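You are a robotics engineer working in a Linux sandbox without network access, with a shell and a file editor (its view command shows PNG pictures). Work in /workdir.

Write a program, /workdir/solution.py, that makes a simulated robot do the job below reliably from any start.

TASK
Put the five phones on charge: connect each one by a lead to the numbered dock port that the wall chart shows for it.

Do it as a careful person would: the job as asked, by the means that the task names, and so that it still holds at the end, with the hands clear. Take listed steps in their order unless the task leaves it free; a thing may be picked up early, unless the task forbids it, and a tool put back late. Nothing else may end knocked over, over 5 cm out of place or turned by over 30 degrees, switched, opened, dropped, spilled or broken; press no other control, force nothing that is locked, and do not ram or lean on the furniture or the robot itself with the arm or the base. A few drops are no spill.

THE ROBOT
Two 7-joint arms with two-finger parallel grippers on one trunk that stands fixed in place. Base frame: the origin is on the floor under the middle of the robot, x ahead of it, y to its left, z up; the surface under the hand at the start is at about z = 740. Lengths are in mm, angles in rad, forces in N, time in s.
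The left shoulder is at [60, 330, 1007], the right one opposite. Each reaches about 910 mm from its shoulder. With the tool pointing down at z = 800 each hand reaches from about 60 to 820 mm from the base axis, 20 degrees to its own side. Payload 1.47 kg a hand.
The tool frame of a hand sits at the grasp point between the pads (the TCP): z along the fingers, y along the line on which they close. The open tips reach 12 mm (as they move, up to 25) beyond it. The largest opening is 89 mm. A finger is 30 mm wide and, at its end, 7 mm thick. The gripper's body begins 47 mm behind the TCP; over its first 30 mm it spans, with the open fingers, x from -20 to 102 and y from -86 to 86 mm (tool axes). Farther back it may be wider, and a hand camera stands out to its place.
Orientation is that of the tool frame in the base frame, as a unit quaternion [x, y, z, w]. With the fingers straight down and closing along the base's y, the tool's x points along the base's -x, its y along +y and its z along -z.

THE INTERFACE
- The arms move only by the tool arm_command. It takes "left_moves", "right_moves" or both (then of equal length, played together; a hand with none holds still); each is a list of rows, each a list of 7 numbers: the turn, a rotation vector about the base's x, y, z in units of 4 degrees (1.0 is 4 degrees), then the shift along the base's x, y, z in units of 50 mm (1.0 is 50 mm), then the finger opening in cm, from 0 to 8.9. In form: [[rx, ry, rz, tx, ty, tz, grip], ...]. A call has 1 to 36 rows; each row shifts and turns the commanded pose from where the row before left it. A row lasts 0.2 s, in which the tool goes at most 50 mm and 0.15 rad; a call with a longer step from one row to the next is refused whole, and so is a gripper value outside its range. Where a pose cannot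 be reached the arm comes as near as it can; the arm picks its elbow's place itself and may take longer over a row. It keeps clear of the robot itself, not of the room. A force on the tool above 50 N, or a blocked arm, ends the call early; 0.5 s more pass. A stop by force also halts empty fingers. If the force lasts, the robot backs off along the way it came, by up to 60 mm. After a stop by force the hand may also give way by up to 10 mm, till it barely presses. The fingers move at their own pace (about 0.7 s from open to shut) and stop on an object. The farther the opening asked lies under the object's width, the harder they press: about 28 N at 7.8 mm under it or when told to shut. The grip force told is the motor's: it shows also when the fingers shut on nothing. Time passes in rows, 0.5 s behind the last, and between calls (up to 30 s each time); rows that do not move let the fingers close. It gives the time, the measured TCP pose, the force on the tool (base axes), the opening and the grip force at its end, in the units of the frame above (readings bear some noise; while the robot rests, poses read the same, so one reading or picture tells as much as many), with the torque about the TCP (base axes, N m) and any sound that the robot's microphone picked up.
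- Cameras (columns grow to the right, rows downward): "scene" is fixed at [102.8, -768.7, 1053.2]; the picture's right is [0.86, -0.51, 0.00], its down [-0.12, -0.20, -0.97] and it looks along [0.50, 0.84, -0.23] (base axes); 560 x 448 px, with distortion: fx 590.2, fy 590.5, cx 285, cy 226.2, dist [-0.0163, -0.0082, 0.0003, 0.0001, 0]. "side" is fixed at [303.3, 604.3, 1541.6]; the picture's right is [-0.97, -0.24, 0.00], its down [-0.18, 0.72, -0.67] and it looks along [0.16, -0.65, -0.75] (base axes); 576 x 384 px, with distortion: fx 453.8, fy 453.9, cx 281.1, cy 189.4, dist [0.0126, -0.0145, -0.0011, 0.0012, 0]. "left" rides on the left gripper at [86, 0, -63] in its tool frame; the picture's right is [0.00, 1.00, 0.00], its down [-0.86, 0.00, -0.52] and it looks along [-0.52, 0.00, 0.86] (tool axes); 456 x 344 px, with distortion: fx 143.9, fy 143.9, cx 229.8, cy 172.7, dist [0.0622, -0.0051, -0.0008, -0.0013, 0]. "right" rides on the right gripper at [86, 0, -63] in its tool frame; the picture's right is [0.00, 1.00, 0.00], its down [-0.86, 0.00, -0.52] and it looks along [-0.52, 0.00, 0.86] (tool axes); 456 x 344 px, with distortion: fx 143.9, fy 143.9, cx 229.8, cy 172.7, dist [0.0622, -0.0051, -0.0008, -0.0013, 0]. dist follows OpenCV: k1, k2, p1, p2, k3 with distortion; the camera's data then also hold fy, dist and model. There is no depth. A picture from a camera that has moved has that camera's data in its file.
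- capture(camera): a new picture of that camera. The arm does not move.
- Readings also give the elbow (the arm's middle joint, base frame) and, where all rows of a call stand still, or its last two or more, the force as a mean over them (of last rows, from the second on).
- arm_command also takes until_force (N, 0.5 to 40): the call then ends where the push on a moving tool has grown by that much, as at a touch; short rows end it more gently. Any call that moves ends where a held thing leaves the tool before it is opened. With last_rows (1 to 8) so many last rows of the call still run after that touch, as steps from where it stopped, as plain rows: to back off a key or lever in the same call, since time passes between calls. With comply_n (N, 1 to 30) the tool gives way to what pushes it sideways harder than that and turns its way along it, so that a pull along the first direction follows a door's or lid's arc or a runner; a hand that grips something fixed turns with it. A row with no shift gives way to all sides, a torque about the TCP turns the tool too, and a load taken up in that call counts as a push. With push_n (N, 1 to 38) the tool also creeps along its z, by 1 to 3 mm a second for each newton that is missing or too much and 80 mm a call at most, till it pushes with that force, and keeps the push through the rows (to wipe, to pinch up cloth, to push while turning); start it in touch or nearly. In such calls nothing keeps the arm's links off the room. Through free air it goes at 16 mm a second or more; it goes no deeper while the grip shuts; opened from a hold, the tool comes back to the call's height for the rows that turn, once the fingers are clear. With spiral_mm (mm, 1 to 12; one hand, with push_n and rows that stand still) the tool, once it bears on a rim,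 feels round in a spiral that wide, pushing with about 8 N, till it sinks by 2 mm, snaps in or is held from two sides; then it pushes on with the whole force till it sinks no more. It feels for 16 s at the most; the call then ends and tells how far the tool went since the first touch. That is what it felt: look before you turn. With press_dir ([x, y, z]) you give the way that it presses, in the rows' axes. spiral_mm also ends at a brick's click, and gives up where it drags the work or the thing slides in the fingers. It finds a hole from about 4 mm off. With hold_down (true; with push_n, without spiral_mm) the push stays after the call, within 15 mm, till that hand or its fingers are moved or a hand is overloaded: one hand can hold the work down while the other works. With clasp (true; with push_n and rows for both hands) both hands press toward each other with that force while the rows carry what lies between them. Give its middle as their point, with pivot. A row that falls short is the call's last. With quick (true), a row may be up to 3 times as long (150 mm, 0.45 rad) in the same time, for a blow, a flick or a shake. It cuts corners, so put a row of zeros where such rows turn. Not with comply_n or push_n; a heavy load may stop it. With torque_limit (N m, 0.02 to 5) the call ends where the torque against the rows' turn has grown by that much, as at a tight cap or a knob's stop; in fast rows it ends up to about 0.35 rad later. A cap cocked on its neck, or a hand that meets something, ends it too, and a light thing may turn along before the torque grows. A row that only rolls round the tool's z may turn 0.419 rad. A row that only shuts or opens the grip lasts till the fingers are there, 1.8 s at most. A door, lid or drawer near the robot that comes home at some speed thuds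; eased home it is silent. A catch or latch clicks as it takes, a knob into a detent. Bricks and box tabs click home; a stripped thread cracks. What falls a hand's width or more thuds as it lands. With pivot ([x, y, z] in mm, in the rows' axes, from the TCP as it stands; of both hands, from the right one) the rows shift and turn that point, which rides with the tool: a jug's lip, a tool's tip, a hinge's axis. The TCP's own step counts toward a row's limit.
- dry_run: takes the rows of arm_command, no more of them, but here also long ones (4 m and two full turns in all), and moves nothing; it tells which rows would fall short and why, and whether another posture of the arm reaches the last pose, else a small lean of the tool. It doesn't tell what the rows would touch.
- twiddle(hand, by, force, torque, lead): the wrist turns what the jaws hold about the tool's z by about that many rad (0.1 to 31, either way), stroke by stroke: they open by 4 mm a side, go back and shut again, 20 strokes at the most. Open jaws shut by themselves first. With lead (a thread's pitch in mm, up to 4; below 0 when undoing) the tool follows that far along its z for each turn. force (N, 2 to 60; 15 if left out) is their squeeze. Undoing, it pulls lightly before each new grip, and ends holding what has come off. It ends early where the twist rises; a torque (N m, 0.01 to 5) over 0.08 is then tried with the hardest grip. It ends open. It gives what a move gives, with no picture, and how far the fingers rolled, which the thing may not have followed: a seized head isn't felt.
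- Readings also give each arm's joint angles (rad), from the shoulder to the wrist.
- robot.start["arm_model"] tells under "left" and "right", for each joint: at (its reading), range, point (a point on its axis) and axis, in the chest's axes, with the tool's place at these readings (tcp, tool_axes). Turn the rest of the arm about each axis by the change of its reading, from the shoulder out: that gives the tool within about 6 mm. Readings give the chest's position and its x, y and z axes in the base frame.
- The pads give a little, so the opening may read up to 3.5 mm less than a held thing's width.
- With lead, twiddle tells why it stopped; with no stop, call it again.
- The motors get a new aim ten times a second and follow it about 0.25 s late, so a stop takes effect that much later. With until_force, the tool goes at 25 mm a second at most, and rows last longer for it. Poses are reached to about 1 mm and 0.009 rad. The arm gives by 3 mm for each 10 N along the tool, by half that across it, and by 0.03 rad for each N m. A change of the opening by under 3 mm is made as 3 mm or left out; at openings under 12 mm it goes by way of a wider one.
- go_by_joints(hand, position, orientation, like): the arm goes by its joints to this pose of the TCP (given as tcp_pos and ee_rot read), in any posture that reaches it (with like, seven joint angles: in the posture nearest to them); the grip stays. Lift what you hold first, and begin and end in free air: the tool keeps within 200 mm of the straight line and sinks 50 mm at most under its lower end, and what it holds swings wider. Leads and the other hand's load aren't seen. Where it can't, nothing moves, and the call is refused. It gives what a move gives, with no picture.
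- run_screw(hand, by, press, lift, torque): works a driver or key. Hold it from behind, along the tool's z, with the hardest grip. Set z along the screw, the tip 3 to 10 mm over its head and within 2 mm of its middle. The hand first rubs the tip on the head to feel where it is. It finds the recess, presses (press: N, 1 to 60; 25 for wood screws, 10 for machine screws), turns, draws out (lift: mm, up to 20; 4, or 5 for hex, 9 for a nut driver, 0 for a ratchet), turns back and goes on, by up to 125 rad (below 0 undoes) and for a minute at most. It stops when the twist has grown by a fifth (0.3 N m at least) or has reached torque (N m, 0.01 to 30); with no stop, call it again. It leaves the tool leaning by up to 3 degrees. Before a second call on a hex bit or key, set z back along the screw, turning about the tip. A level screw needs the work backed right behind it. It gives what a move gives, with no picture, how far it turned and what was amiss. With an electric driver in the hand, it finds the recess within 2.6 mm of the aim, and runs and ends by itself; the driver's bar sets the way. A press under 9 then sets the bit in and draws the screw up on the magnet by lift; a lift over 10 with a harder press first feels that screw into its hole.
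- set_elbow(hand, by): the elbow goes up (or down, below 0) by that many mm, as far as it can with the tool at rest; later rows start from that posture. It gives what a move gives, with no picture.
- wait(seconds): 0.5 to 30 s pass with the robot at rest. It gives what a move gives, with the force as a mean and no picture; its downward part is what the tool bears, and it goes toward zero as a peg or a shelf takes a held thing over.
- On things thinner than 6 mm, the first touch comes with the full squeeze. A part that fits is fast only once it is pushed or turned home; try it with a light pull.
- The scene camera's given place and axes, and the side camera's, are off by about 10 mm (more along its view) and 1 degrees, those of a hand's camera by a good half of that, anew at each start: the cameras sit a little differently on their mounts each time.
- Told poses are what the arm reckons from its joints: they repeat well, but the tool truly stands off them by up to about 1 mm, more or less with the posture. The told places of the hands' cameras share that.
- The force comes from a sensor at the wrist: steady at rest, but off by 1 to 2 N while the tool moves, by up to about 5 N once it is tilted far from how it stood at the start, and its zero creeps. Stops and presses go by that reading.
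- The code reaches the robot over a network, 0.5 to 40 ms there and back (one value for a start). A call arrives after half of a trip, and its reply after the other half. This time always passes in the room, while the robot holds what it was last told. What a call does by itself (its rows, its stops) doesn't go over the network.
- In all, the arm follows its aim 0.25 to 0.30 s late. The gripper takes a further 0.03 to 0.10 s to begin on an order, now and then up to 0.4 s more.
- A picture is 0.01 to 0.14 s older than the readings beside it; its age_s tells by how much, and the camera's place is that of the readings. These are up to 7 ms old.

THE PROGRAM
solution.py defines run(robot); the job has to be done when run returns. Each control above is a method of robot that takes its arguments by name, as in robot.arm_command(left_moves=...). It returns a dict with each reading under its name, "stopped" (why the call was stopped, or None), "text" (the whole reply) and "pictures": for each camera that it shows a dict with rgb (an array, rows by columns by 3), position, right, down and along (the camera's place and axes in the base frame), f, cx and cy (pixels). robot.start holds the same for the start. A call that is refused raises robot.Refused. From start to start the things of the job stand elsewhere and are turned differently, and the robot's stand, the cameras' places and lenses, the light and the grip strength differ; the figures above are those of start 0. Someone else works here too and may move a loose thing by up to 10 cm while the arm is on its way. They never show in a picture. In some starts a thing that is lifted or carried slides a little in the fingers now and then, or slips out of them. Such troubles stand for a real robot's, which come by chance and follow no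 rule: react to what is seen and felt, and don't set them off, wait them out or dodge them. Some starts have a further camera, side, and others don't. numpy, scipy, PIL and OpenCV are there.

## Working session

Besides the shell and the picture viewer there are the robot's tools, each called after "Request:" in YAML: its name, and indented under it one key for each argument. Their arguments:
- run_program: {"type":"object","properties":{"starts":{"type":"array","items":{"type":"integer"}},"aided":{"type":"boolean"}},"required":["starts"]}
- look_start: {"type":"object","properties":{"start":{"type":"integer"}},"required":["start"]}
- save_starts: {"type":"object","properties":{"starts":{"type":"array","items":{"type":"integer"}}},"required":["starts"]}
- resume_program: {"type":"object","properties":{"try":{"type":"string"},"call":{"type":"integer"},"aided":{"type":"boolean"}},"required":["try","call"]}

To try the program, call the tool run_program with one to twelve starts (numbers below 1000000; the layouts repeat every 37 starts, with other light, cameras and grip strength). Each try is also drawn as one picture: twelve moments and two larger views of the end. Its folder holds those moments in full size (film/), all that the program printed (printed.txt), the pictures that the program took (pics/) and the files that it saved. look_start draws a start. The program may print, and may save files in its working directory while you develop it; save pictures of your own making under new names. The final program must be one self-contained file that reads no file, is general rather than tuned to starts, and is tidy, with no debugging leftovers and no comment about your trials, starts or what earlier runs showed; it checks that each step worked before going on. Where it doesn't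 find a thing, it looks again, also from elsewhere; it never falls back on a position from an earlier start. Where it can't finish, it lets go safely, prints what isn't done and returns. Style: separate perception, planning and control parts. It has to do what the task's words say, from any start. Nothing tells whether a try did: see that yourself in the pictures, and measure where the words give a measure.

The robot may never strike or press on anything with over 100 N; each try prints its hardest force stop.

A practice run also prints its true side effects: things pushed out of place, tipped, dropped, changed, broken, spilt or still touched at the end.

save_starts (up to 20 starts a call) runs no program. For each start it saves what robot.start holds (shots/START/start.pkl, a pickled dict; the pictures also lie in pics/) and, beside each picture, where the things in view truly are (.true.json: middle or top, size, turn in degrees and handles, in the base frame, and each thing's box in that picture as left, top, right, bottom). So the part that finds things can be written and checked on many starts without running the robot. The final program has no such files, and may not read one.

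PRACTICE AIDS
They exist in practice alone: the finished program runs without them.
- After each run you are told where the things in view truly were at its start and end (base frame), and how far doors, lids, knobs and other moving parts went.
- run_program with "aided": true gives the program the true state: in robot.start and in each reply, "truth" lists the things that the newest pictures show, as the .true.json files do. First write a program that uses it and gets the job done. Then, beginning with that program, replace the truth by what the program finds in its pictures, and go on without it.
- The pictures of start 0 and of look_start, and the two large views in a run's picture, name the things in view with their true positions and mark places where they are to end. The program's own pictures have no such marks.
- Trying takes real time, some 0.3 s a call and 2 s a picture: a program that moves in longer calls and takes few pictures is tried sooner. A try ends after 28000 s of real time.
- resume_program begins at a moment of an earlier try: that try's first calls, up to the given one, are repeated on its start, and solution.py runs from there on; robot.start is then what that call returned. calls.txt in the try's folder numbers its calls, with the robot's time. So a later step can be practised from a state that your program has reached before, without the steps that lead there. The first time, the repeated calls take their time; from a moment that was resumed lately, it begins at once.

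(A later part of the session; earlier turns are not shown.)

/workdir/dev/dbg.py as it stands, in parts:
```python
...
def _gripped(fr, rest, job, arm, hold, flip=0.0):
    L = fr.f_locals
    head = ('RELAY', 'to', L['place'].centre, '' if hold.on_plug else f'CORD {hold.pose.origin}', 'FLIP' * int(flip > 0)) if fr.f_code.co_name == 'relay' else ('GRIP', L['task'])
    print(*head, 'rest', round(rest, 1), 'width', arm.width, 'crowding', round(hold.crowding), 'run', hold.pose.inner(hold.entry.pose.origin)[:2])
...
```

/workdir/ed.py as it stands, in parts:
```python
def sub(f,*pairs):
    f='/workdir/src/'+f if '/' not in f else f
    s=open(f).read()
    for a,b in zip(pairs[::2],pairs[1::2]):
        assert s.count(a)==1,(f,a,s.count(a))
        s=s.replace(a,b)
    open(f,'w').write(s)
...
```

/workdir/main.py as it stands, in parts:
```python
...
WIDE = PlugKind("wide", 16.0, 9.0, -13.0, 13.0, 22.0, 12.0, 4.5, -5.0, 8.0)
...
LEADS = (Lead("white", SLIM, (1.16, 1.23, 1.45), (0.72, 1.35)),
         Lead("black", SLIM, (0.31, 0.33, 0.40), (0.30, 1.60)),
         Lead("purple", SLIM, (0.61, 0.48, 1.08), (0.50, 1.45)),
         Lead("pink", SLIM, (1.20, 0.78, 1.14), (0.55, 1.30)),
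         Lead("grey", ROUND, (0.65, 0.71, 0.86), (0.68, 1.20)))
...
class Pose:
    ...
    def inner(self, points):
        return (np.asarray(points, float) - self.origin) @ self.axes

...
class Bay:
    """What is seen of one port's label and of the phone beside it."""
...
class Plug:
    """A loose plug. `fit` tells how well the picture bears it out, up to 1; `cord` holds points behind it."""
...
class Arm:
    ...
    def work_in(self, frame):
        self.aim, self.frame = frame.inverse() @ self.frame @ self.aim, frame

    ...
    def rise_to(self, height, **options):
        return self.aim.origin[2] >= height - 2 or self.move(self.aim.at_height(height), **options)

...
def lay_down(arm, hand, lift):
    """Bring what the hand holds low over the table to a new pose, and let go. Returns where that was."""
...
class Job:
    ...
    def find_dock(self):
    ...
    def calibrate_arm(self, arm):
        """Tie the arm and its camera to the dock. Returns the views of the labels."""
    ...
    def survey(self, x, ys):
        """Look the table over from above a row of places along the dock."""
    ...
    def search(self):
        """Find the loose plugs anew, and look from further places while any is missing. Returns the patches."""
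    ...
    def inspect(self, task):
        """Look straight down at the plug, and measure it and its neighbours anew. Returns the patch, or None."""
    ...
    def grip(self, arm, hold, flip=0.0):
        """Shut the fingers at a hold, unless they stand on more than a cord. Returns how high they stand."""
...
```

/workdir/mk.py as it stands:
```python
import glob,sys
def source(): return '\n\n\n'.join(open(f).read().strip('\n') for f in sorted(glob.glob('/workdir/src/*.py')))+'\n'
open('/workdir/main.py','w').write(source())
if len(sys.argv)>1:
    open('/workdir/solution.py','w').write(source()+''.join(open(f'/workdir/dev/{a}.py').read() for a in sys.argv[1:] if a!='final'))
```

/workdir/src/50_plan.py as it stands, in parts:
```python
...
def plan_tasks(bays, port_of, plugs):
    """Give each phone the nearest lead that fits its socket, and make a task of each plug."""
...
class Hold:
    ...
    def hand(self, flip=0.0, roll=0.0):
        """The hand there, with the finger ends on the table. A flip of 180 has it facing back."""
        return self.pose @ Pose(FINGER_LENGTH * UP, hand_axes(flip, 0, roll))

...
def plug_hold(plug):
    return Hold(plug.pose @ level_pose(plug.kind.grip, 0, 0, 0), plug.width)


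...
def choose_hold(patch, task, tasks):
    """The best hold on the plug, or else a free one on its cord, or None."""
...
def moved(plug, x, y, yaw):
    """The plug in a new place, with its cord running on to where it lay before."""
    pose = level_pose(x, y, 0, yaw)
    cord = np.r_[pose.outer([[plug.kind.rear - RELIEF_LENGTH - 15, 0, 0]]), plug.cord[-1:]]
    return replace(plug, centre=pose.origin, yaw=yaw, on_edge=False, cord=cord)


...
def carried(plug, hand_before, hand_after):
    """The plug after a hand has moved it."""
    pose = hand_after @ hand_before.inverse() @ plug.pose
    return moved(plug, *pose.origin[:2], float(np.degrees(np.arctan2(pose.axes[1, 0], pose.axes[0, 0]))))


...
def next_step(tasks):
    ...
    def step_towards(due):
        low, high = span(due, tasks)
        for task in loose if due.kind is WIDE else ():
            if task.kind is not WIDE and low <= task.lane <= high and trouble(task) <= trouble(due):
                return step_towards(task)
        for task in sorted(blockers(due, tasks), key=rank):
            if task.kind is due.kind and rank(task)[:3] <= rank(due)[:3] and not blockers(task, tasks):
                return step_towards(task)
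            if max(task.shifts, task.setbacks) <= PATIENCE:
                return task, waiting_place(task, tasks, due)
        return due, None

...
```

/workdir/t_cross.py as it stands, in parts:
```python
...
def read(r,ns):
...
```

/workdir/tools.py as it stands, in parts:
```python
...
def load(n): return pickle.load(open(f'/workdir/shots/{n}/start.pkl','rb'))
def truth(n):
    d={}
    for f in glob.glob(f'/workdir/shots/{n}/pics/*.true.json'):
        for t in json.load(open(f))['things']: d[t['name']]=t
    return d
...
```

View /workdir/runs/030_start269/film.png

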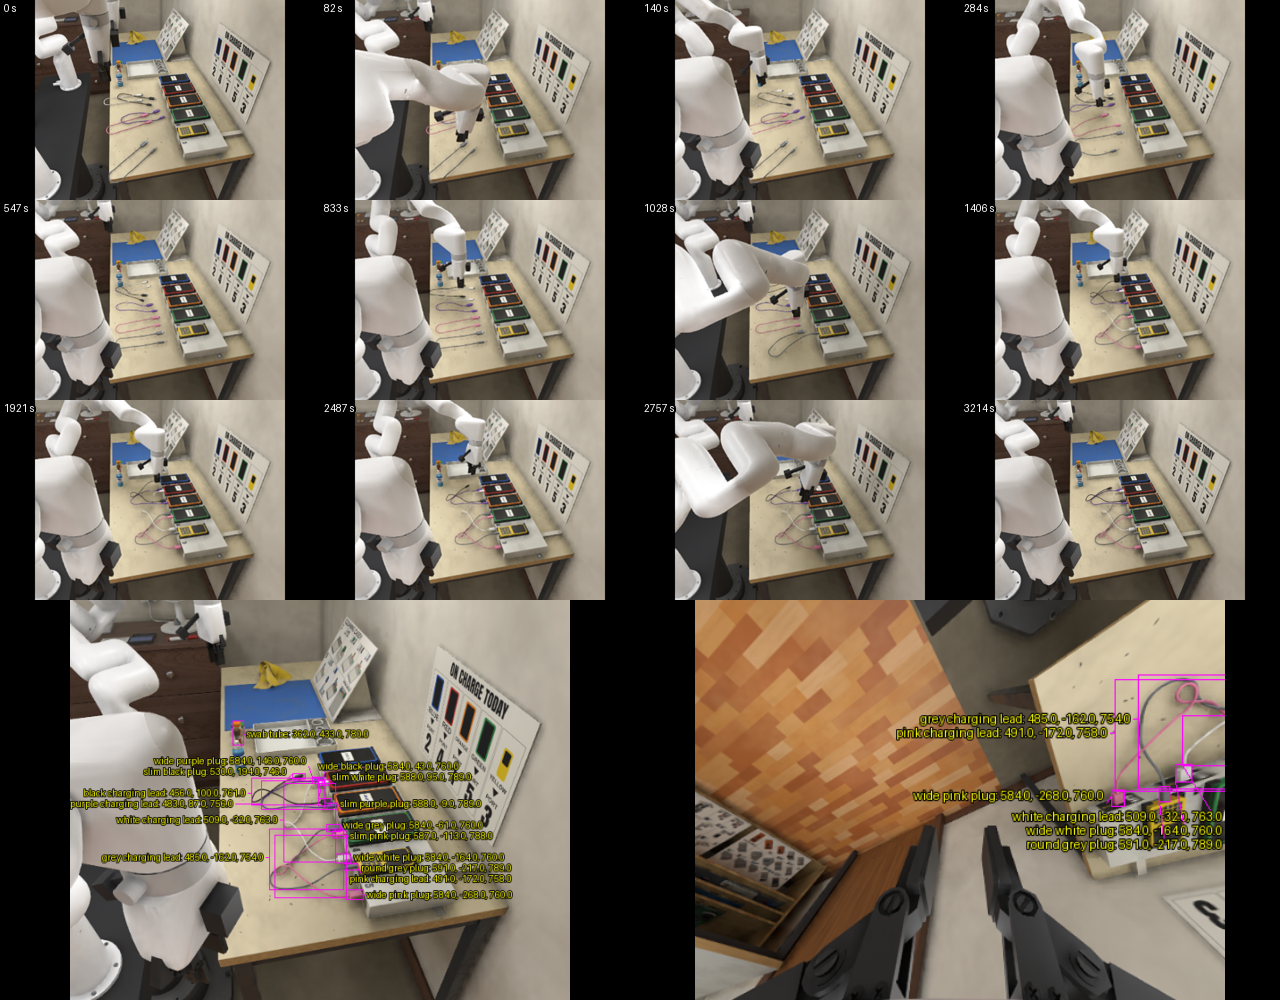

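```bash
cd /workdir && python - <<'E'
import re,glob,json
calls={int(l.split()[0]):(float(l.split()[1]),l.split()[3]) for l in open('runs/030_start269/calls.txt')}
fs=sorted(glob.glob('runs/030_start269/pics/*.json'),key=lambda f:int(f.split('/')[-1].split('_')[0]))
print(open(fs[100]).read()[:600])
for f in fs:
    n=int(f.split('/')[-1].split('_')[0]); j=json.load(open(f))
    if n>700: print(n,f.split('_')[-1][0],calls.get(n),[round(v) for v in j['position']],end=' | ')
E
```

```text
{"position": [492.3, 14.8, 957.8], "right": [-0.0076, 1.0, -0.0052], "down": [0.9599, 0.0087, 0.2801], "along": [0.2801, -0.0028, -0.96], "f": 143.9, "cx": 229.8, "cy": 172.7, "fy": 143.9, "dist": [0.0622, -0.0051, -0.0008, -0.0013, 0], "model": "radial", "age_s": 0.05}
717 l (1293.3, 'arm_command') [483, 95, 925] | 737 l (1338.8, 'arm_command') [498, 41, 924] | 757 l (1374.9, 'arm_command') [447, 147, 924] | 759 l (1377.8, 'arm_command') [500, 189, 924] | 784 l (1414.7, 'arm_command') [502, 257, 924] | 806 l (1447.8, 'arm_command') [527, 221, 923] | 895 l (1587.9, 'arm_command') [491, 154, 957] | 897 l (1591.0, 'arm_command') [492, 15, 958] | 902 r (1598.2, 'arm_command') [490, -126, 957] | 904 r (1601.3, 'arm_command') [491, -266, 957] | 909 l (1608.8, 'arm_command') [503, 198, 924] | 989 l (1742.7, 'arm_command') [492, 154, 959] | 991 l (1745.8, 'arm_command') [492, 14, 958] | 997 r (1754.6, 'arm_command') [491, -125, 957] | 999 r (1757.7, 'arm_command') [491, -266, 957] | 1004 l (1765.3, 'arm_command') [505, 199, 924] | 1033 l (1808.2, 'arm_command') [492, 154, 957] | 1035 l (1811.4, 'arm_command') [492, 14, 957] | 1040 r (1818.6, 'arm_command') [491, -126, 956] | 1042 r (1821.7, 'arm_command') [491, -265, 957] | 1047 l (1828.9, 'arm_command') [503, 196, 924] | 1128 l (1960.7, 'arm_command')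 [492, 154, 959] | 1130 l (1962.6, 'arm_command') [492, 13, 958] | 1135 r (1971.3, 'arm_command') [491, -126, 957] | 1137 r (1973.2, 'arm_command') [491, -265, 956] | 1142 l (1981.0, 'arm_command') [507, 197, 924] | 1197 l (2075.8, 'arm_command') [492, 153, 958] | 1199 l (2079.0, 'arm_command') [492, 14, 958] | 1204 r (2086.2, 'arm_command') [491, -125, 957] | 1206 r (2089.3, 'arm_command') [491, -265, 957] | 1211 l (2096.5, 'arm_command') [502, 199, 925] | 1241 l (2141.7, 'arm_command') [492, 153, 958] | 1243 l (2144.8, 'arm_command') [492, 14, 958] | 1248 r (2153.9, 'arm_command') [491, -125, 957] | 1250 r (2157.8, 'arm_command') [491, -266, 956] | 1255 l (2164.7, 'capture') [502, 198, 924] | 1325 l (2283.1, 'arm_command') [491, 153, 958] | 1327 l (2285.6, 'arm_command') [492, 13, 958] | 1332 r (2293.4, 'arm_command') [490, -126, 956] | 1334 r (2296.6, 'arm_command') [490, -266, 957] | 1339 l (2304.9, 'arm_command') [504, 199, 924] | 1368 l (2350.9, 'arm_command') [492, 154, 958] | 1370 l (2358.2, 'arm_command') [493, 14, 957] | 1376 r (2367.6, 'arm_command') [490, -125, 956] | 1378 r (2370.7, 'arm_command') [491, -266, 957] | 1383 l (2379.7, 'arm_command') [502, 199, 924] | 1420 l (2442.2, 'arm_command') [491, 154, 958] | 1422 l (2445.3, 'arm_command') [492, 14, 958] | 1427 r (2453.9, 'arm_command') [490, -125, 957] | 1429 r (2458.8, 'arm_command') [491, -265, 957] | 1434 l (2466.8, 'arm_command') [501, 199, 924] | 1464 l (2516.2, 'arm_command') [491, 153, 957] | 1466 l (2519.3, 'arm_command') [492, 14, 957] | 1471 r (2528.1, 'arm_command') [490, -126, 957] | 1473 r (2533.0, 'arm_command') [491, -266, 957] | 1478 l (2541.1, 'arm_command') [501, 200, 924] | 1507 l (2588.7, 'arm_command') [492, 154, 958] | 1509 l (2591.4, 'arm_command') [493, 13, 958] | 1514 r (2599.2,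 'arm_command') [491, -126, 957] | 1516 r (2602.3, 'arm_command') [491, -266, 958] | 1522 l (2613.1, 'arm_command') [500, 200, 924] | 1552 l (2659.1, 'arm_command') [492, 153, 958] | 1554 l (2661.5, 'arm_command') [492, 14, 958] | 1559 r (2669.5, 'arm_command') [491, -126, 957] | 1561 r (2670.6, 'arm_command') [491, -266, 957] | 1566 l (2679.8, 'arm_command') [501, 200, 924] | 1605 l (2739.1, 'arm_command') [492, 154, 957] | 1607 l (2741.2, 'arm_command') [492, 14, 957] | 1612 r (2748.2, 'capture') [490, -126, 957] | 1614 r (2749.9, 'capture') [491, -266, 957] | 1619 l (2758.4, 'capture') [500, 200, 924] | 1632 l (2779.2, 'arm_command') [491, 153, 957] | 1634 l (2781.4, 'arm_command') [493, 13, 957] | 1639 r (2788.9, 'capture') [491, -126, 957] | 1641 r (2790.8, 'capture') [491, -265, 957] | 1646 l (2799.5, 'capture') [501, 197, 924] | 1659 l (2820.2, 'arm_command') [492, 152, 958] | 1661 l (2822.3, 'arm_command') [492, 14, 958] | 1666 r (2829.3, 'capture') [490, -126, 957] | 1668 r (2831.1, 'capture') [490, -266, 957] | 1673 l (2839.8, 'capture') [503, 193, 924] | 1686 l (2860.9, 'arm_command') [491, 152, 957] | 1688 l (2863.1, 'arm_command') [492, 13, 957] | 1694 r (2871.8, 'arm_command') [491, -126, 957] | 1696 r (2873.0, 'arm_command') [491, -266, 957] | 1701 l (2882.3, 'arm_command') [504, 190, 924] | 1714 l (2901.9, 'arm_command') [491, 153, 957] | 1716 l (2904.6, 'arm_command') [492, 13, 957] | 1721 r (2912.4, 'arm_command') [490, -126, 957] | 1723 r (2913.6, 'arm_command') [491, -266, 957] | 1728 l (2922.7, 'arm_command') [506, 188, 924] | 1741 l (2942.6, 'arm_command') [491, 153, 959] | 1743 l (2945.5, 'arm_command') [492, 14, 958] | 1748 r (2953.2, 'arm_command') [490, -125, 957] | 1750 r (2954.3, 'arm_command') [491, -266, 957] | 1755 l (2963.7, 'arm_command')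 [505, 187, 924] | 1768 l (2983.9, 'arm_command') [491, 153, 958] | 1770 l (2986.6, 'arm_command') [492, 14, 958] | 1775 r (2994.4, 'arm_command') [490, -126, 957] | 1777 r (2995.6, 'arm_command') [491, -266, 957] | 1782 l (3004.8, 'arm_command') [506, 186, 924] | 1796 l (3026.1, 'arm_command') [492, 154, 957] | 1798 l (3028.2, 'arm_command') [493, 13, 957] | 1803 r (3035.0, 'capture') [491, -125, 957] | 1805 r (3039.6, 'go_by_joints') [491, -266, 957] | 1810 l (3045.6, 'capture') [506, 186, 924] | 1823 l (3066.3, 'arm_command') [491, 153, 957] | 1825 l (3069.5, 'arm_command') [492, 13, 957] | 1830 r (3077.4, 'arm_command') [491, -126, 956] | 1832 r (3078.7, 'arm_command') [491, -266, 957] | 1837 l (3088.1, 'arm_command') [508, 185, 924] | 1850 l (3107.8, 'arm_command') [491, 154, 958] | 1852 l (3110.4, 'arm_command') [492, 14, 958] | 1857 r (3118.4, 'arm_command') [490, -126, 956] | 1859 r (3119.5, 'arm_command') [491, -266, 957] | 1864 l (3128.8, 'arm_command') [506, 185, 924] | 1877 l (3148.8, 'arm_command') [492, 153, 958] | 1879 l (3151.3, 'arm_command') [492, 13, 958] | 1884 r (3159.1, 'arm_command') [491, -126, 957] | 1886 r (3160.2, 'arm_command') [491, -265, 957] | 1891 l (3169.5, 'arm_command') [507, 184, 924] | 1906 l (3191.9, 'arm_command') [492, 154, 957] | 1908 l (3196.3, 'arm_command') [493, 14, 958] | 1913 r (3200.9, 'arm_command') [491, -125, 957] | 1915 r (3207.1, 'go_by_joints') [491, -266, 957] | 1920 l (3211.6, 'arm_command') [507, 188, 924] | 1933 l None [491, 154, 958] | 1935 l None [492, 14, 958] | 1940 r None [490, -126, 956] | 1942 r None [491, -266, 957] | 1947 l None [507, 185, 924] | 1960 l None [491, 153, 958] | 1962 l None [492, 13, 958] | 1967 r None [491, -125, 956] | 1969 r None [491, -266, 956] | 1974 l None [508, 185, 924] | 1987 l None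 [492, 154, 958] | 1989 l None [493, 14, 957] | 1994 r None [490, -125, 957] | 1996 r None [491, -266, 957] | 
```

```bash
cd /workdir && cat > t_sheet.py <<'E'
import sys,glob,json,cv2,numpy as np
run=sys.argv[1]; ns=[int(a) for a in sys.argv[2:]]
tiles=[]
for n in ns:
    f=glob.glob(f'runs/{run}/pics/{n:03d}_*.png')[0]; im=cv2.imread(f)
    c=cv2.resize(im[60:230,130:330],None,fx=2.1,fy=2.1,interpolation=cv2.INTER_CUBIC)
    cv2.putText(c,str(n),(4,18),0,0.6,(0,0,255),2); tiles.append(c)
while len(tiles)%4: tiles.append(0*tiles[0])
cv2.imwrite('tmp/a.png',np.vstack([np.hstack(tiles[i:i+4]) for i in range(0,len(tiles),4)]))
E
python t_sheet.py 030_start269 717 737 757 759 784 806 909 1004 1047 1142 1211 1255 1566 1619 1646 1974
```

```text
(no output)
```

View /workdir/tmp/a.png

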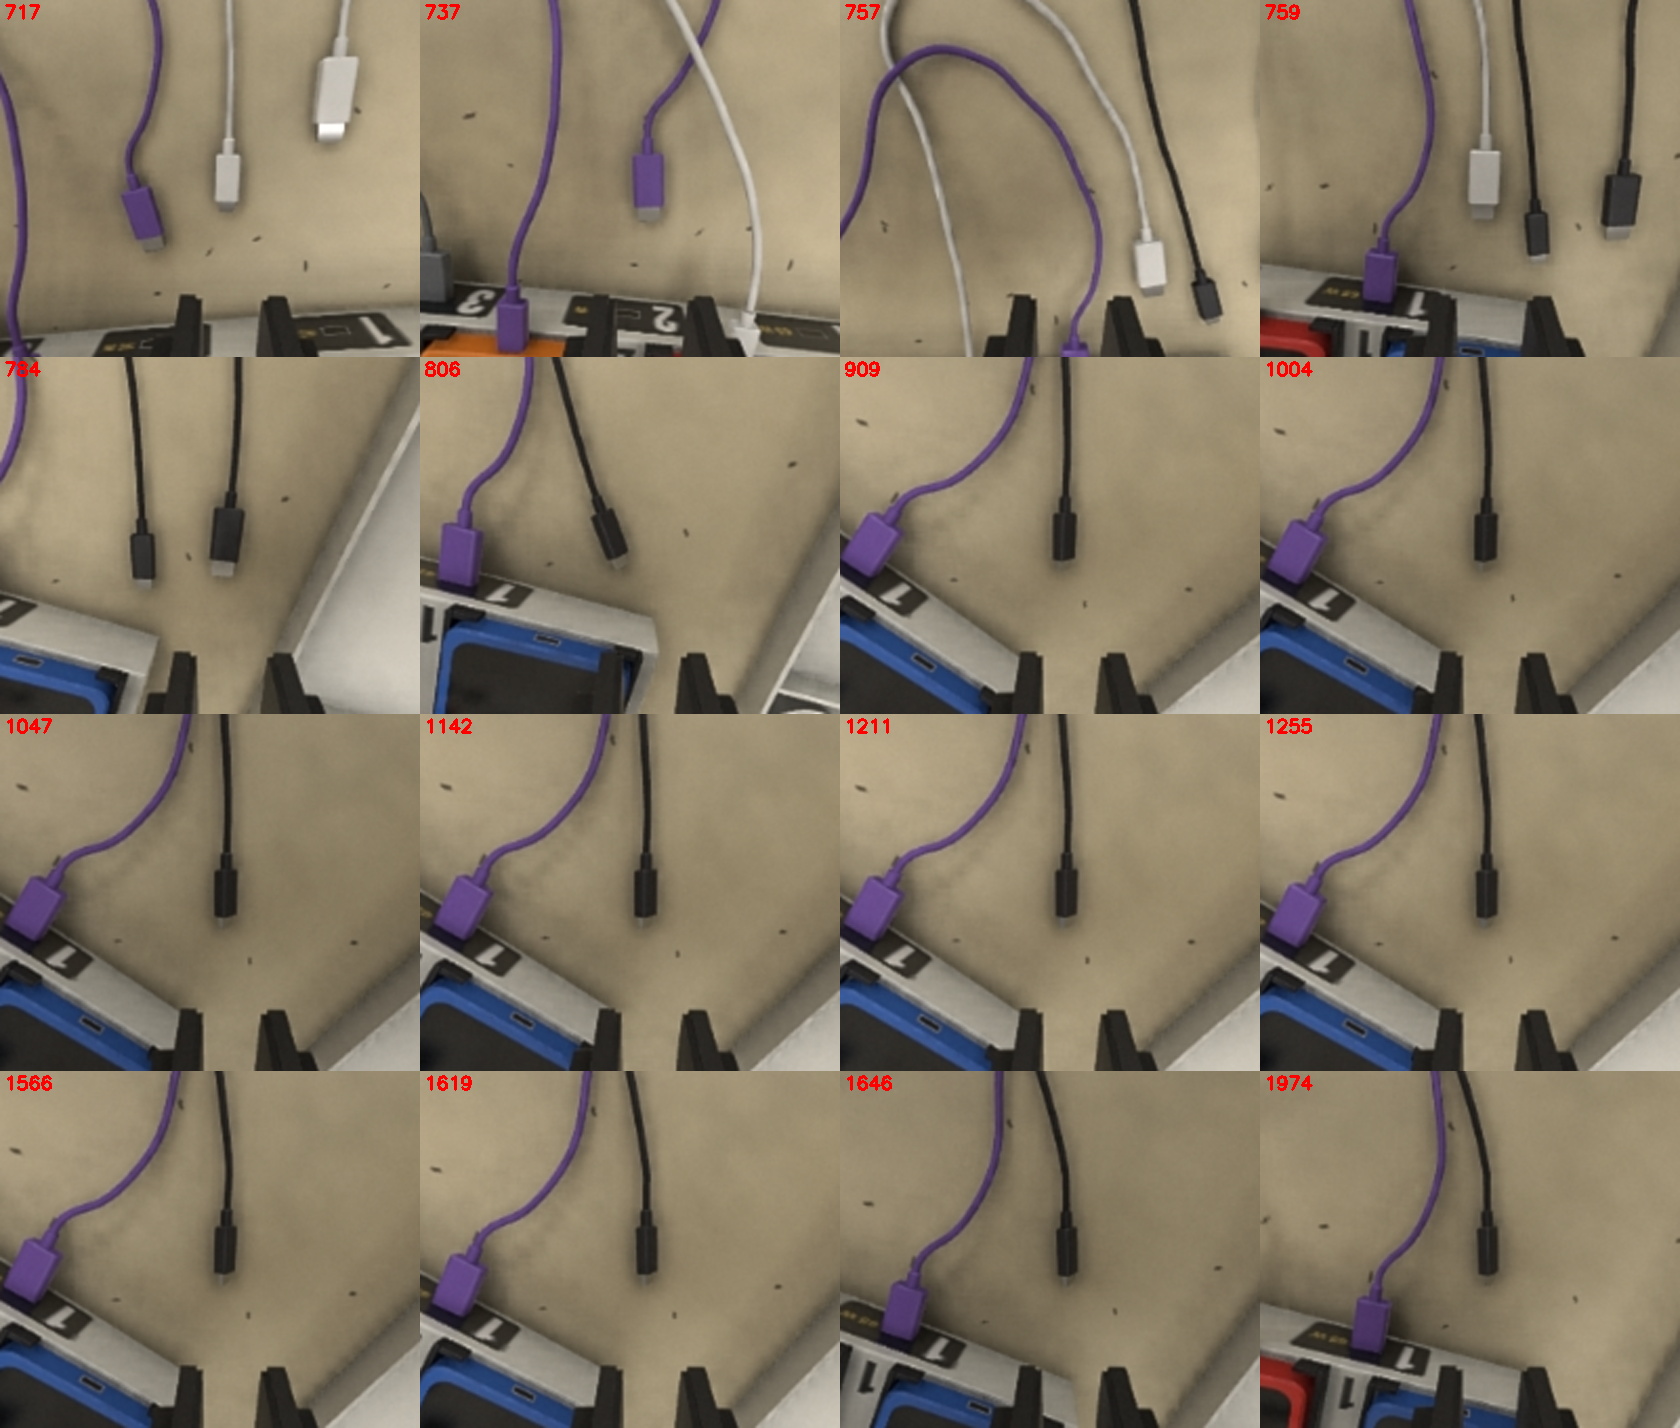

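```bash
cd /workdir && python sm.py '028*' | grep -i "whW\|blW#" | tail -14; echo; python sm.py '029*' | grep "whW#" | tail -5; python - <<'E'
import glob
caps=[l.split() for l in open('runs/030_start269/calls.txt') if 'capture' in l]
fs=sorted(int(f.split('/')[-1].split('_')[0]) for f in glob.glob('runs/030_start269/pics/*.json'))
fs=[f for f in fs if f>0]
print(len(caps),len(fs))
for c,f in zip(caps,fs):
    if f in (759,784,806,895,909,1619,1646): print(f,c)
E
ls dev; grep -l dev_run dev/*
```

```text
 whw#30 whs#31 blw[-125 208]#32 bls#33 puw#34 S35
 blW#51 whS#52
whW #53 I [-64 316] 7 0.96 GRIP rest -0.1 w 15.8 SEATED (0, 0) [8.2 0 -0.1] PRESS blS True (np.float64(-0.2), 6.0)
 whw#24 whs#25 blw[-125 208]#26 bls#27 puw#28 pus#29 piw#30 pis#31 grw#32 grr#33 S34
 whS#66 whW#67
 grr#24 whw#25 whs#26 blw[-125 208]#27
 whS#52 whW#53
whW [-72 312] #32 I [-113 282] -18 0.88 RELAY to [-72 312] FLIP rest -0.3 w 16.1
 grR#42 piS#43 piW#44 grW#45 puS#46 blS#47 puW#48 blW#49 whS#50
whW !!#403 left hand out of reach, approached as fa #51 I [-67 316] 5 0.9 GRIP rest -0.4 w 16.1 SEATED (0, 0) [7.5 0.3 0.6]
whW [-72 312] #33 I [-108 282] -13 0.92 RELAY to [-72 312] FLIP rest -0.1 w 16.1
 whs[-92 276]#63 blW#64 whS#65 whW#66
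 blw[-125 208]#24 bls#25 puw#26 pus#27 piw#28 pis#29 grw#30 grr#31 whw#32 whs#33 S34
 grR#57 piS#58 piW#59 grW#60 puS#61 blS#62 puW#63 blW#64 whS#65 whW#66

 blW#52 whW#53 whS#54
 grR#59 piS#60 piW#61 grW#62 puS#63 blS#64 puW#65 blW#66 whW#67 whS#68
 grR#41 piS#42 piW#43 grW#44 puS#45 blS#46 puW#47 blW#48 whW#49 whS#50
 puW#75 blW#76 whW#77 whS#78
 grR#45 piS#46 piW#47 grW#48 puS#49 blS#50 puW#51 blW#52 whW#53
229 229
759 ['700', '1248.8', 's', 'capture']
784 ['724', '1304.6', 's', 'capture']
806 ['745', '1350.7', 's', 'capture']
895 ['832', '1489.5', 's', 'capture']
909 ['846', '1509.3', 's', 'capture']
1619 ['1545', '2647.7', 's', 'capture']
1646 ['1572', '2688.0', 's', 'capture']
__pycache__
aided1.py
collect.py
dbg.py
exp.py
skew.py
surv.py
wrap.py
dev/collect.py
dev/exp.py
dev/surv.py
dev/wrap.pygrep: dev/__pycache__: Is a directory
```

```bash
cd /workdir && cat > e1.py <<'E'
from ed import *
sub('50_plan.py','low <= task.lane <= high and trouble','low <= task.socket[1] <= high and trouble')
E
python e1.py && ls shots | head -3 && cat > dev/roll.py <<'E'


def resumed(robot):
    import pickle, glob
    if 'arm_model' not in robot.start:
        print('no model'); robot.start = dict(robot.start, arm_model=pickle.load(open(sorted(glob.glob('/workdir/shots/*/start.pkl'))[0], 'rb'))['arm_model'])
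    job = Job(robot)
    for arm in job.arms: arm.rise_to(120)
    dock = job.find_dock()
    for arm in job.arms:
        arm.work_in(dock); job.calibrate_arm(arm); dock = arm.frame
    job.bays = [Bay(None, 0, w) for w in (8.3, 8.3, 8.3, 8.3, 3.5)]; job.port_of = [1, 3, 0, 4, 2]
    job.survey(*Job.SURVEY_ROWS[0]); job.survey(*Job.SURVEY_ROWS[2])
    T = {(l, k): job.arms.left.frame.inner(robot.truth[f'{k.name} {l.name} plug']['centre']) for l in LEADS for k in (WIDE, l.phone_plug)}
    fake = [Plug(l, l.phone_plug, T[l, l.phone_plug], 0.0) for l in LEADS]
    job.tasks = plan_tasks(job.bays, job.port_of, fake)
    for t in job.tasks:
        t.plug = None; t.joined = np.linalg.norm(T[t.lead, t.kind] - t.seated_place) < 5
    job.search()
    print([(str(t), t.joined) for t in job.tasks])
    return job


def dev_run(robot):
    job = resumed(robot)
    task = next(t for t in job.tasks if not t.joined); arm = job.arms.left
    def show(tag):
        patch = job.inspect(task)
        if patch is None:
            job.search(); patch = job.inspect(task)
        print('ROLL', tag, robot.truth[f'{task.kind.name} {task.lead.name} plug'])
        return patch
    patch = show('start')
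    for x, y, yaw, roll in ((-72, 260, 0, 0), (-72, 260, 0, 40), (-72, 260, 0, -40), (-72, 260, 0, -40), (-72, 260, 0, 40), (-72, 260, 0, 40), (-72, 320, 0, 0), (-72, 330, 40, 0), (-125, 300, 0, 0), (-130, 240, -30, 0), (-72, 260, 0, 0)):
        hold = choose_hold(patch, task, job.tasks)
        rest = job.grip(arm, hold)
        goal = moved(task.plug, x, y, yaw)
        print('ROLL held', arm.width, hold.on_plug, '->', x, y, yaw, roll)
        task.plug = carried(task.plug, arm.pose, lay_down(arm, plug_hold(goal).hand(0, roll), 18))
        patch = show('')
E
python - <<'E'
s=open('/workdir/dev/dbg.py').read()
s=s.replace("if fr.f_code.co_name == 'relay' else ('GRIP', L['task'])","if fr.f_code.co_name == 'relay' else ('GRIP', L.get('task'))")
open('/workdir/dev/dbg.py','w').write(s)
E
python mk.py dbg roll wrap && python -c "import solution"
```

```text
0
1
10
```

Request:
resume_program:
  try: "030_start269"
  call: 744
  aided: true

```text
start 269: the program ran to its end; ended at 1700 s after 220 calls; force stops 0; side effects: none; picture: runs/031_start269/film.png
truly, at the start (base frame, mm): white charging lead middle [348.0, 118.0, 743.0]; wide white plug middle [463.0, 141.0, 745.0], turned -91.0 degrees; slim white plug middle [461.0, 92.0, 744.0], turned -91.0 degrees; black charging lead middle [416.0, 121.0, 743.0]; wide black plug middle [530.0, 96.0, 744.0], turned -113.0 degrees; slim black plug middle [508.0, 46.0, 744.0], turned -115.0 degrees; purple charging lead middle [436.0, -43.0, 743.0]; wide purple plug middle [536.0, -15.0, 744.0], turned -68.0 degrees; slim purple plug middle [556.0, -65.0, 744.0], turned -68.0 degrees; pink charging lead middle [367.0, -84.0, 742.0]; wide pink plug middle [473.0, -31.0, 744.0], turned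 -77.0 degrees; slim pink plug middle [485.0, -84.0, 744.0], turned -77.0 degrees; grey charging lead middle [371.0, -303.0, 742.0]; wide grey plug middle [445.0, -212.0, 744.0], turned -53.0 degrees; round grey plug middle [482.0, -253.0, 744.0], turned -53.0 degrees; screen spray middle [362.0, 267.0, 793.0], turned -90.0 degrees
truly, at the end (base frame, mm): white charging lead middle [510.0, -33.0, 763.0]; wide white plug middle [584.0, -165.0, 759.0], turned -91.0 degrees; slim white plug middle [588.0, 95.0, 789.0], turned -89.0 degrees; black charging lead middle [456.0, 100.0, 760.0]; wide black plug middle [584.0, 43.0, 760.0], turned -90.0 degrees; slim black plug middle [526.0, 199.0, 746.0], turned 101.0 degrees; purple charging lead middle [482.0, 87.0, 757.0]; wide purple plug middle [584.0, 147.0, 760.0], turned -89.0 degrees; slim purple plug middle [588.0, -9.0, 789.0], turned -90.0 degrees; pink charging lead middle [491.0, -172.0, 758.0]; wide pink plug middle [584.0, -268.0, 760.0], turned -90.0 degrees; slim pink plug middle [587.0, -113.0, 788.0], turned -89.0 degrees; grey charging lead middle [485.0, -162.0, 754.0]; wide grey plug middle [584.0, -61.0, 760.0], turned -89.0 degrees; round grey plug middle [591.0, -217.0, 789.0], turned -90.0 degrees; blue cased phone middle [682.0, 199.0, 789.0], turned -90.0 degrees
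```

```bash
cd /workdir && grep -v "^   #" runs/031_start269/log.txt | cut -c1-330 | tail -60
```

```text
dock [14. -7.  0.] 0.22
dock [ 15. -10.   0.] 0.0
dock [  3.3 -13.2   0. ] 0.0
dock [ 2.3 -4.9  0. ] 0.2
dock [ 7. -4.  0.] 0.0
cal [597.9 -60.7 740. ] [-6.6 -5.4 17.4  0.9 -0.6  0.1] 0.27
dock [1.1 3.  0. ] 0.36
dock [ 2.9 -3.1  0. ] 0.0
dock [-4.9 -4.2  0. ] 0.0
dock [-7.1 -6.9  0. ] 0.22
dock [-4.  3.  0.] 0.0
cal [596.6 -60.4 739.1] [-4.   1.   6.5  0.2 -0.3 -0.4] 0.19
[("white lead's slim plug into phone 2 from the left", np.True_), ("white lead's wide plug into port 4", np.True_), ("black lead's slim plug into phone 1 from the left", np.False_), ("black lead's wide plug into port 2", np.True_), ("purple lead's slim plug into phone 3 from the left", np.True_), ("purple lead's wide plug into p
INSPECT True [-40.5 272.7] 35  0.81 err [-1.4  1.1] -179 [738.0, 753.0]
ROLL start {'name': 'slim black plug', 'centre': [555.0, 212.0, 746.0], 'size': [12.0, 8.0, 38.0], 'yaw': 126.0, 'tilt': 90, 'foot_top_z': [738.0, 753.0]}
GRIP black lead's slim plug into phone 1 from the left rest 0.5 width 11.3 crowding 0 run [0. 0.]
ROLL held 11.3 True -> -72 260 0 0
INSPECT True [-70.6 258.5] 30  0.8 err [-1.3  1.2] -180 [738.0, 753.0]
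ROLL  {'name': 'slim black plug', 'centre': [525.0, 198.0, 746.0], 'size': [12.0, 8.0, 38.0], 'yaw': 120.0, 'tilt': 90, 'foot_top_z': [738.0, 753.0]}
GRIP black lead's slim plug into phone 1 from the left rest 0.1 width 11.3 crowding 0 run [0. 0.]
ROLL held 11.3 True -> -72 260 0 40
INSPECT True [-77.  288.4] 50  0.79 err [-0.4  1.2] -180 [738.0, 753.0]
ROLL  {'name': 'slim black plug', 'centre': [519.0, 228.0, 746.0], 'size': [12.0, 8.0, 38.0], 'yaw': 140.0, 'tilt': 90, 'foot_top_z': [738.0, 753.0]}
GRIP black lead's slim plug into phone 1 from the left rest -0.2 width 11.3 crowding 0 run [0. 0.]
ROLL held 11.3 True -> -72 260 0 -40
INSPECT True [-67.9 237.9] 18  0.84 err [-0.1  1. ] -180 [738.0, 753.0]
ROLL  {'name': 'slim black plug', 'centre': [529.0, 178.0, 746.0], 'size': [12.0, 8.0, 38.0], 'yaw': 108.0, 'tilt': 90, 'foot_top_z': [738.0, 753.0]}
GRIP black lead's slim plug into phone 1 from the left rest 0.3 width 11.3 crowding 0 run [24.  0.]
ROLL held 11.3 True -> -72 260 0 -40
INSPECT True [-67.8 238.5] 20  0.82 err [-0.4  0.5] -180 [738.0, 753.0]
ROLL  {'name': 'slim black plug', 'centre': [529.0, 178.0, 746.0], 'size': [12.0, 8.0, 38.0], 'yaw': 110.0, 'tilt': 90, 'foot_top_z': [738.0, 753.0]}
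GRIP black lead's slim plug into phone 1 from the left rest 0.0 width 11.3 crowding 0 run [18.  0.]
ROLL held 11.3 True -> -72 260 0 40
INSPECT True [-78.4 287.2] 51  0.76 err [-0.   1.1] -179 [739.0, 754.0]
ROLL  {'name': 'slim black plug', 'centre': [518.0, 227.0, 746.0], 'size': [12.0, 8.0, 38.0], 'yaw': 142.0, 'tilt': 90, 'foot_top_z': [739.0, 754.0]}
GRIP black lead's slim plug into phone 1 from the left rest -0.2 width 11.3 crowding 0 run [0. 0.]
ROLL held 11.3 True -> -72 260 0 40
INSPECT True [-78.5 289.1] 53  0.75 err [0.1 1. ] -180 [739.0, 754.0]
ROLL  {'name': 'slim black plug', 'centre': [518.0, 229.0, 746.0], 'size': [12.0, 8.0, 38.0], 'yaw': 143.0, 'tilt': 90, 'foot_top_z': [739.0, 754.0]}
GRIP black lead's slim plug into phone 1 from the left rest -0.1 width 11.3 crowding 0 run [0. 0.]
ROLL held 11.3 True -> -72 320 0 0
INSPECT True [-76.6 321.1] 50  0.8 err [-0.4  1.7] -180 [738.0, 753.0]
ROLL  {'name': 'slim black plug', 'centre': [519.0, 261.0, 746.0], 'size': [12.0, 8.0, 38.0], 'yaw': 140.0, 'tilt': 90, 'foot_top_z': [738.0, 753.0]}
GRIP black lead's slim plug into phone 1 from the left rest -0.2 width 11.3 crowding 0 run [0. 0.]
ROLL held 11.3 True -> -72 330 40 0
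INSPECT True [-71.3 329.5] 48  0.82 err [-1.8  1. ] -180 [738.0, 753.0]
ROLL  {'name': 'slim black plug', 'centre': [524.0, 268.0, 746.0], 'size': [12.0, 8.0, 38.0], 'yaw': 138.0, 'tilt': 90, 'foot_top_z': [738.0, 753.0]}
GRIP black lead's slim plug into phone 1 from the left rest -0.1 width 11.3 crowding 0 run [0. 0.]
ROLL held 11.3 True -> -125 300 0 0
INSPECT True [-128.4  302.4] 56  0.79 err [0. 1.] -180 [738.0, 753.0]
ROLL  {'name': 'slim black plug', 'centre': [468.0, 242.0, 746.0], 'size': [12.0, 8.0, 38.0], 'yaw': 146.0, 'tilt': 90, 'foot_top_z': [738.0, 753.0]}
GRIP black lead's slim plug into phone 1 from the left rest -0.1 width 11.3 crowding 0 run [0. 0.]
ROLL held 11.3 True -> -130 240 -30 0
INSPECT True [-126.9  244.1] 33  0.69 err [-0.7  1.6] -179 [739.0, 753.0]
ROLL  {'name': 'slim black plug', 'centre': [469.0, 184.0, 746.0], 'size': [12.0, 8.0, 38.0], 'yaw': 124.0, 'tilt': 90, 'foot_top_z': [739.0, 753.0]}
GRIP black lead's slim plug into phone 1 from the left rest 0.1 width 11.3 crowding 0 run [0. 0.]
ROLL held 11.3 True -> -72 260 0 0
INSPECT True [-70.  259.4] 11  0.76 err [-1.2  0.7] -180 [739.0, 753.0]
ROLL  {'name': 'slim black plug', 'centre': [526.0, 199.0, 746.0], 'size': [12.0, 8.0, 38.0], 'yaw': 101.0, 'tilt': 90, 'foot_top_z': [739.0, 753.0]}
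REAL 336 cpu 15
```

```bash
cd /workdir && python - <<'E'
import glob,re,collections
H=collections.defaultdict(collections.Counter); odd=[]
for d in sorted(glob.glob('runs/02[0-9]_*')):
    try: L=open(d+'/log.txt').read().split('\n')
    except: continue
    task=None
    for i,l in enumerate(L):
        if l.startswith('TASK'): task=l
        if l.startswith(('GRIP','RELAY')) and 'CORD' not in l and task:
            m=re.search(r'width ([\d.]+)',l); k=re.search(r"'s (\w+) plug",task)
            if not m or not k: continue
            w=float(m[1]); k=k[1]; nom={'wide':16,'slim':12.4,'round':9.3}[k]
            H[k][round(w*2)/2]+=1
            if -8<w-nom<-0.55: odd.append((d.split('/')[1],int(d.split('start')[1])%37,task[5:30],l[:5],w))
for k in H: print(k,sorted(H[k].items()))
for o in odd: print(o)
print()
for d in sorted(glob.glob('runs/02[5-9]_*')):
    for l in open(d+'/log.txt'):
        if l.startswith('PUSH') or 'EDGE' in l: print(d,l.strip()[:120])
E
```

```text
wide [(0.0, 2), (2.5, 5), (3.0, 3), (3.5, 1), (4.0, 1), (5.5, 3), (6.0, 1), (12.0, 1), (16.0, 1045), (16.5, 4), (17.0, 1)]
slim [(0.0, 2), (2.5, 1), (11.0, 2), (12.0, 124), (12.5, 642), (13.0, 30), (13.5, 1)]
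round [(8.5, 40), (9.0, 108), (9.5, 12)]
('020_start10', 10, "black lead's wide plug in", 'RELAY', 12.2)
('021_start2', 2, "grey lead's round plug in", 'RELAY', 8.6)
('021_start2', 2, "grey lead's round plug in", 'GRIP ', 8.6)
('022_start0', 0, "grey lead's round plug in", 'RELAY', 8.7)
('022_start2', 2, "grey lead's round plug in", 'RELAY', 8.6)
('022_start2', 2, "grey lead's round plug in", 'GRIP ', 8.6)
('023_start0', 0, "grey lead's round plug in", 'RELAY', 8.7)
('023_start10', 10, "white lead's slim plug in", 'RELAY', 10.9)
('024_start112', 1, "grey lead's round plug in", 'RELAY', 8.6)
('024_start117', 6, "black lead's slim plug in", 'RELAY', 10.8)
('024_start119', 8, "grey lead's round plug in", 'RELAY', 8.7)
('024_start120', 9, "grey lead's round plug in", 'RELAY', 8.7)
('024_start120', 9, "grey lead's round plug in", 'GRIP ', 8.7)
('024_start123', 12, "grey lead's round plug in", 'RELAY', 8.7)
('024_start123', 12, "grey lead's round plug in", 'GRIP ', 8.7)
('024_start125', 14, "grey lead's round plug in", 'RELAY', 8.6)
('024_start125', 14, "grey lead's round plug in", 'GRIP ', 8.6)
('025_start127', 16, "grey lead's round plug in", 'GRIP ', 8.7)
('025_start128', 17, "grey lead's round plug in", 'GRIP ', 8.7)
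('025_start134', 23, "grey lead's round plug in", 'GRIP ', 8.7)
('025_start153', 5, "grey lead's round plug in", 'GRIP ', 8.7)
('026_start158', 10, "grey lead's round plug in", 'RELAY', 8.7)
('026_start158', 10, "grey lead's round plug in", 'GRIP ', 8.7)
('027_start179', 31, "grey lead's round plug in", 'RELAY', 8.7)
('027_start181', 33, "grey lead's round plug in", 'RELAY', 8.7)
('027_start181', 33, "grey lead's round plug in", 'GRIP ', 8.7)
('027_start182', 34, "grey lead's round plug in", 'GRIP ', 8.7)
('027_start213', 28, "grey lead's round plug in", 'RELAY', 8.7)
('028_start227', 5, "grey lead's round plug in", 'RELAY', 8.7)
('028_start228', 6, "grey lead's round plug in", 'RELAY', 8.7)
('028_start234', 12, "grey lead's round plug in", 'GRIP ', 8.7)
('028_start235', 13, "grey lead's round plug in", 'RELAY', 8.7)
('028_start235', 13, "grey lead's round plug in", 'GRIP ', 8.7)
('029_start236', 14, "grey lead's round plug in", 'RELAY', 8.7)
('029_start236', 14, "grey lead's round plug in", 'GRIP ', 8.7)
('029_start237', 15, "grey lead's round plug in", 'RELAY', 8.7)
('029_start237', 15, "grey lead's round plug in", 'GRIP ', 8.7)
('029_start240', 18, "grey lead's round plug in", 'GRIP ', 8.7)
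('029_start242', 20, "grey lead's round plug in", 'RELAY', 8.6)
('029_start242', 20, "grey lead's round plug in", 'GRIP ', 8.6)
('029_start247', 25, "grey lead's round plug in", 'RELAY', 8.7)
('029_start247', 25, "grey lead's round plug in", 'GRIP ', 8.7)
('029_start249', 27, "grey lead's round plug in", 'RELAY', 8.7)

runs/028_start227 PUSH jammed grey lead's wide plug into port 3 (0, 0) [11.3  0.  -1.9]
```

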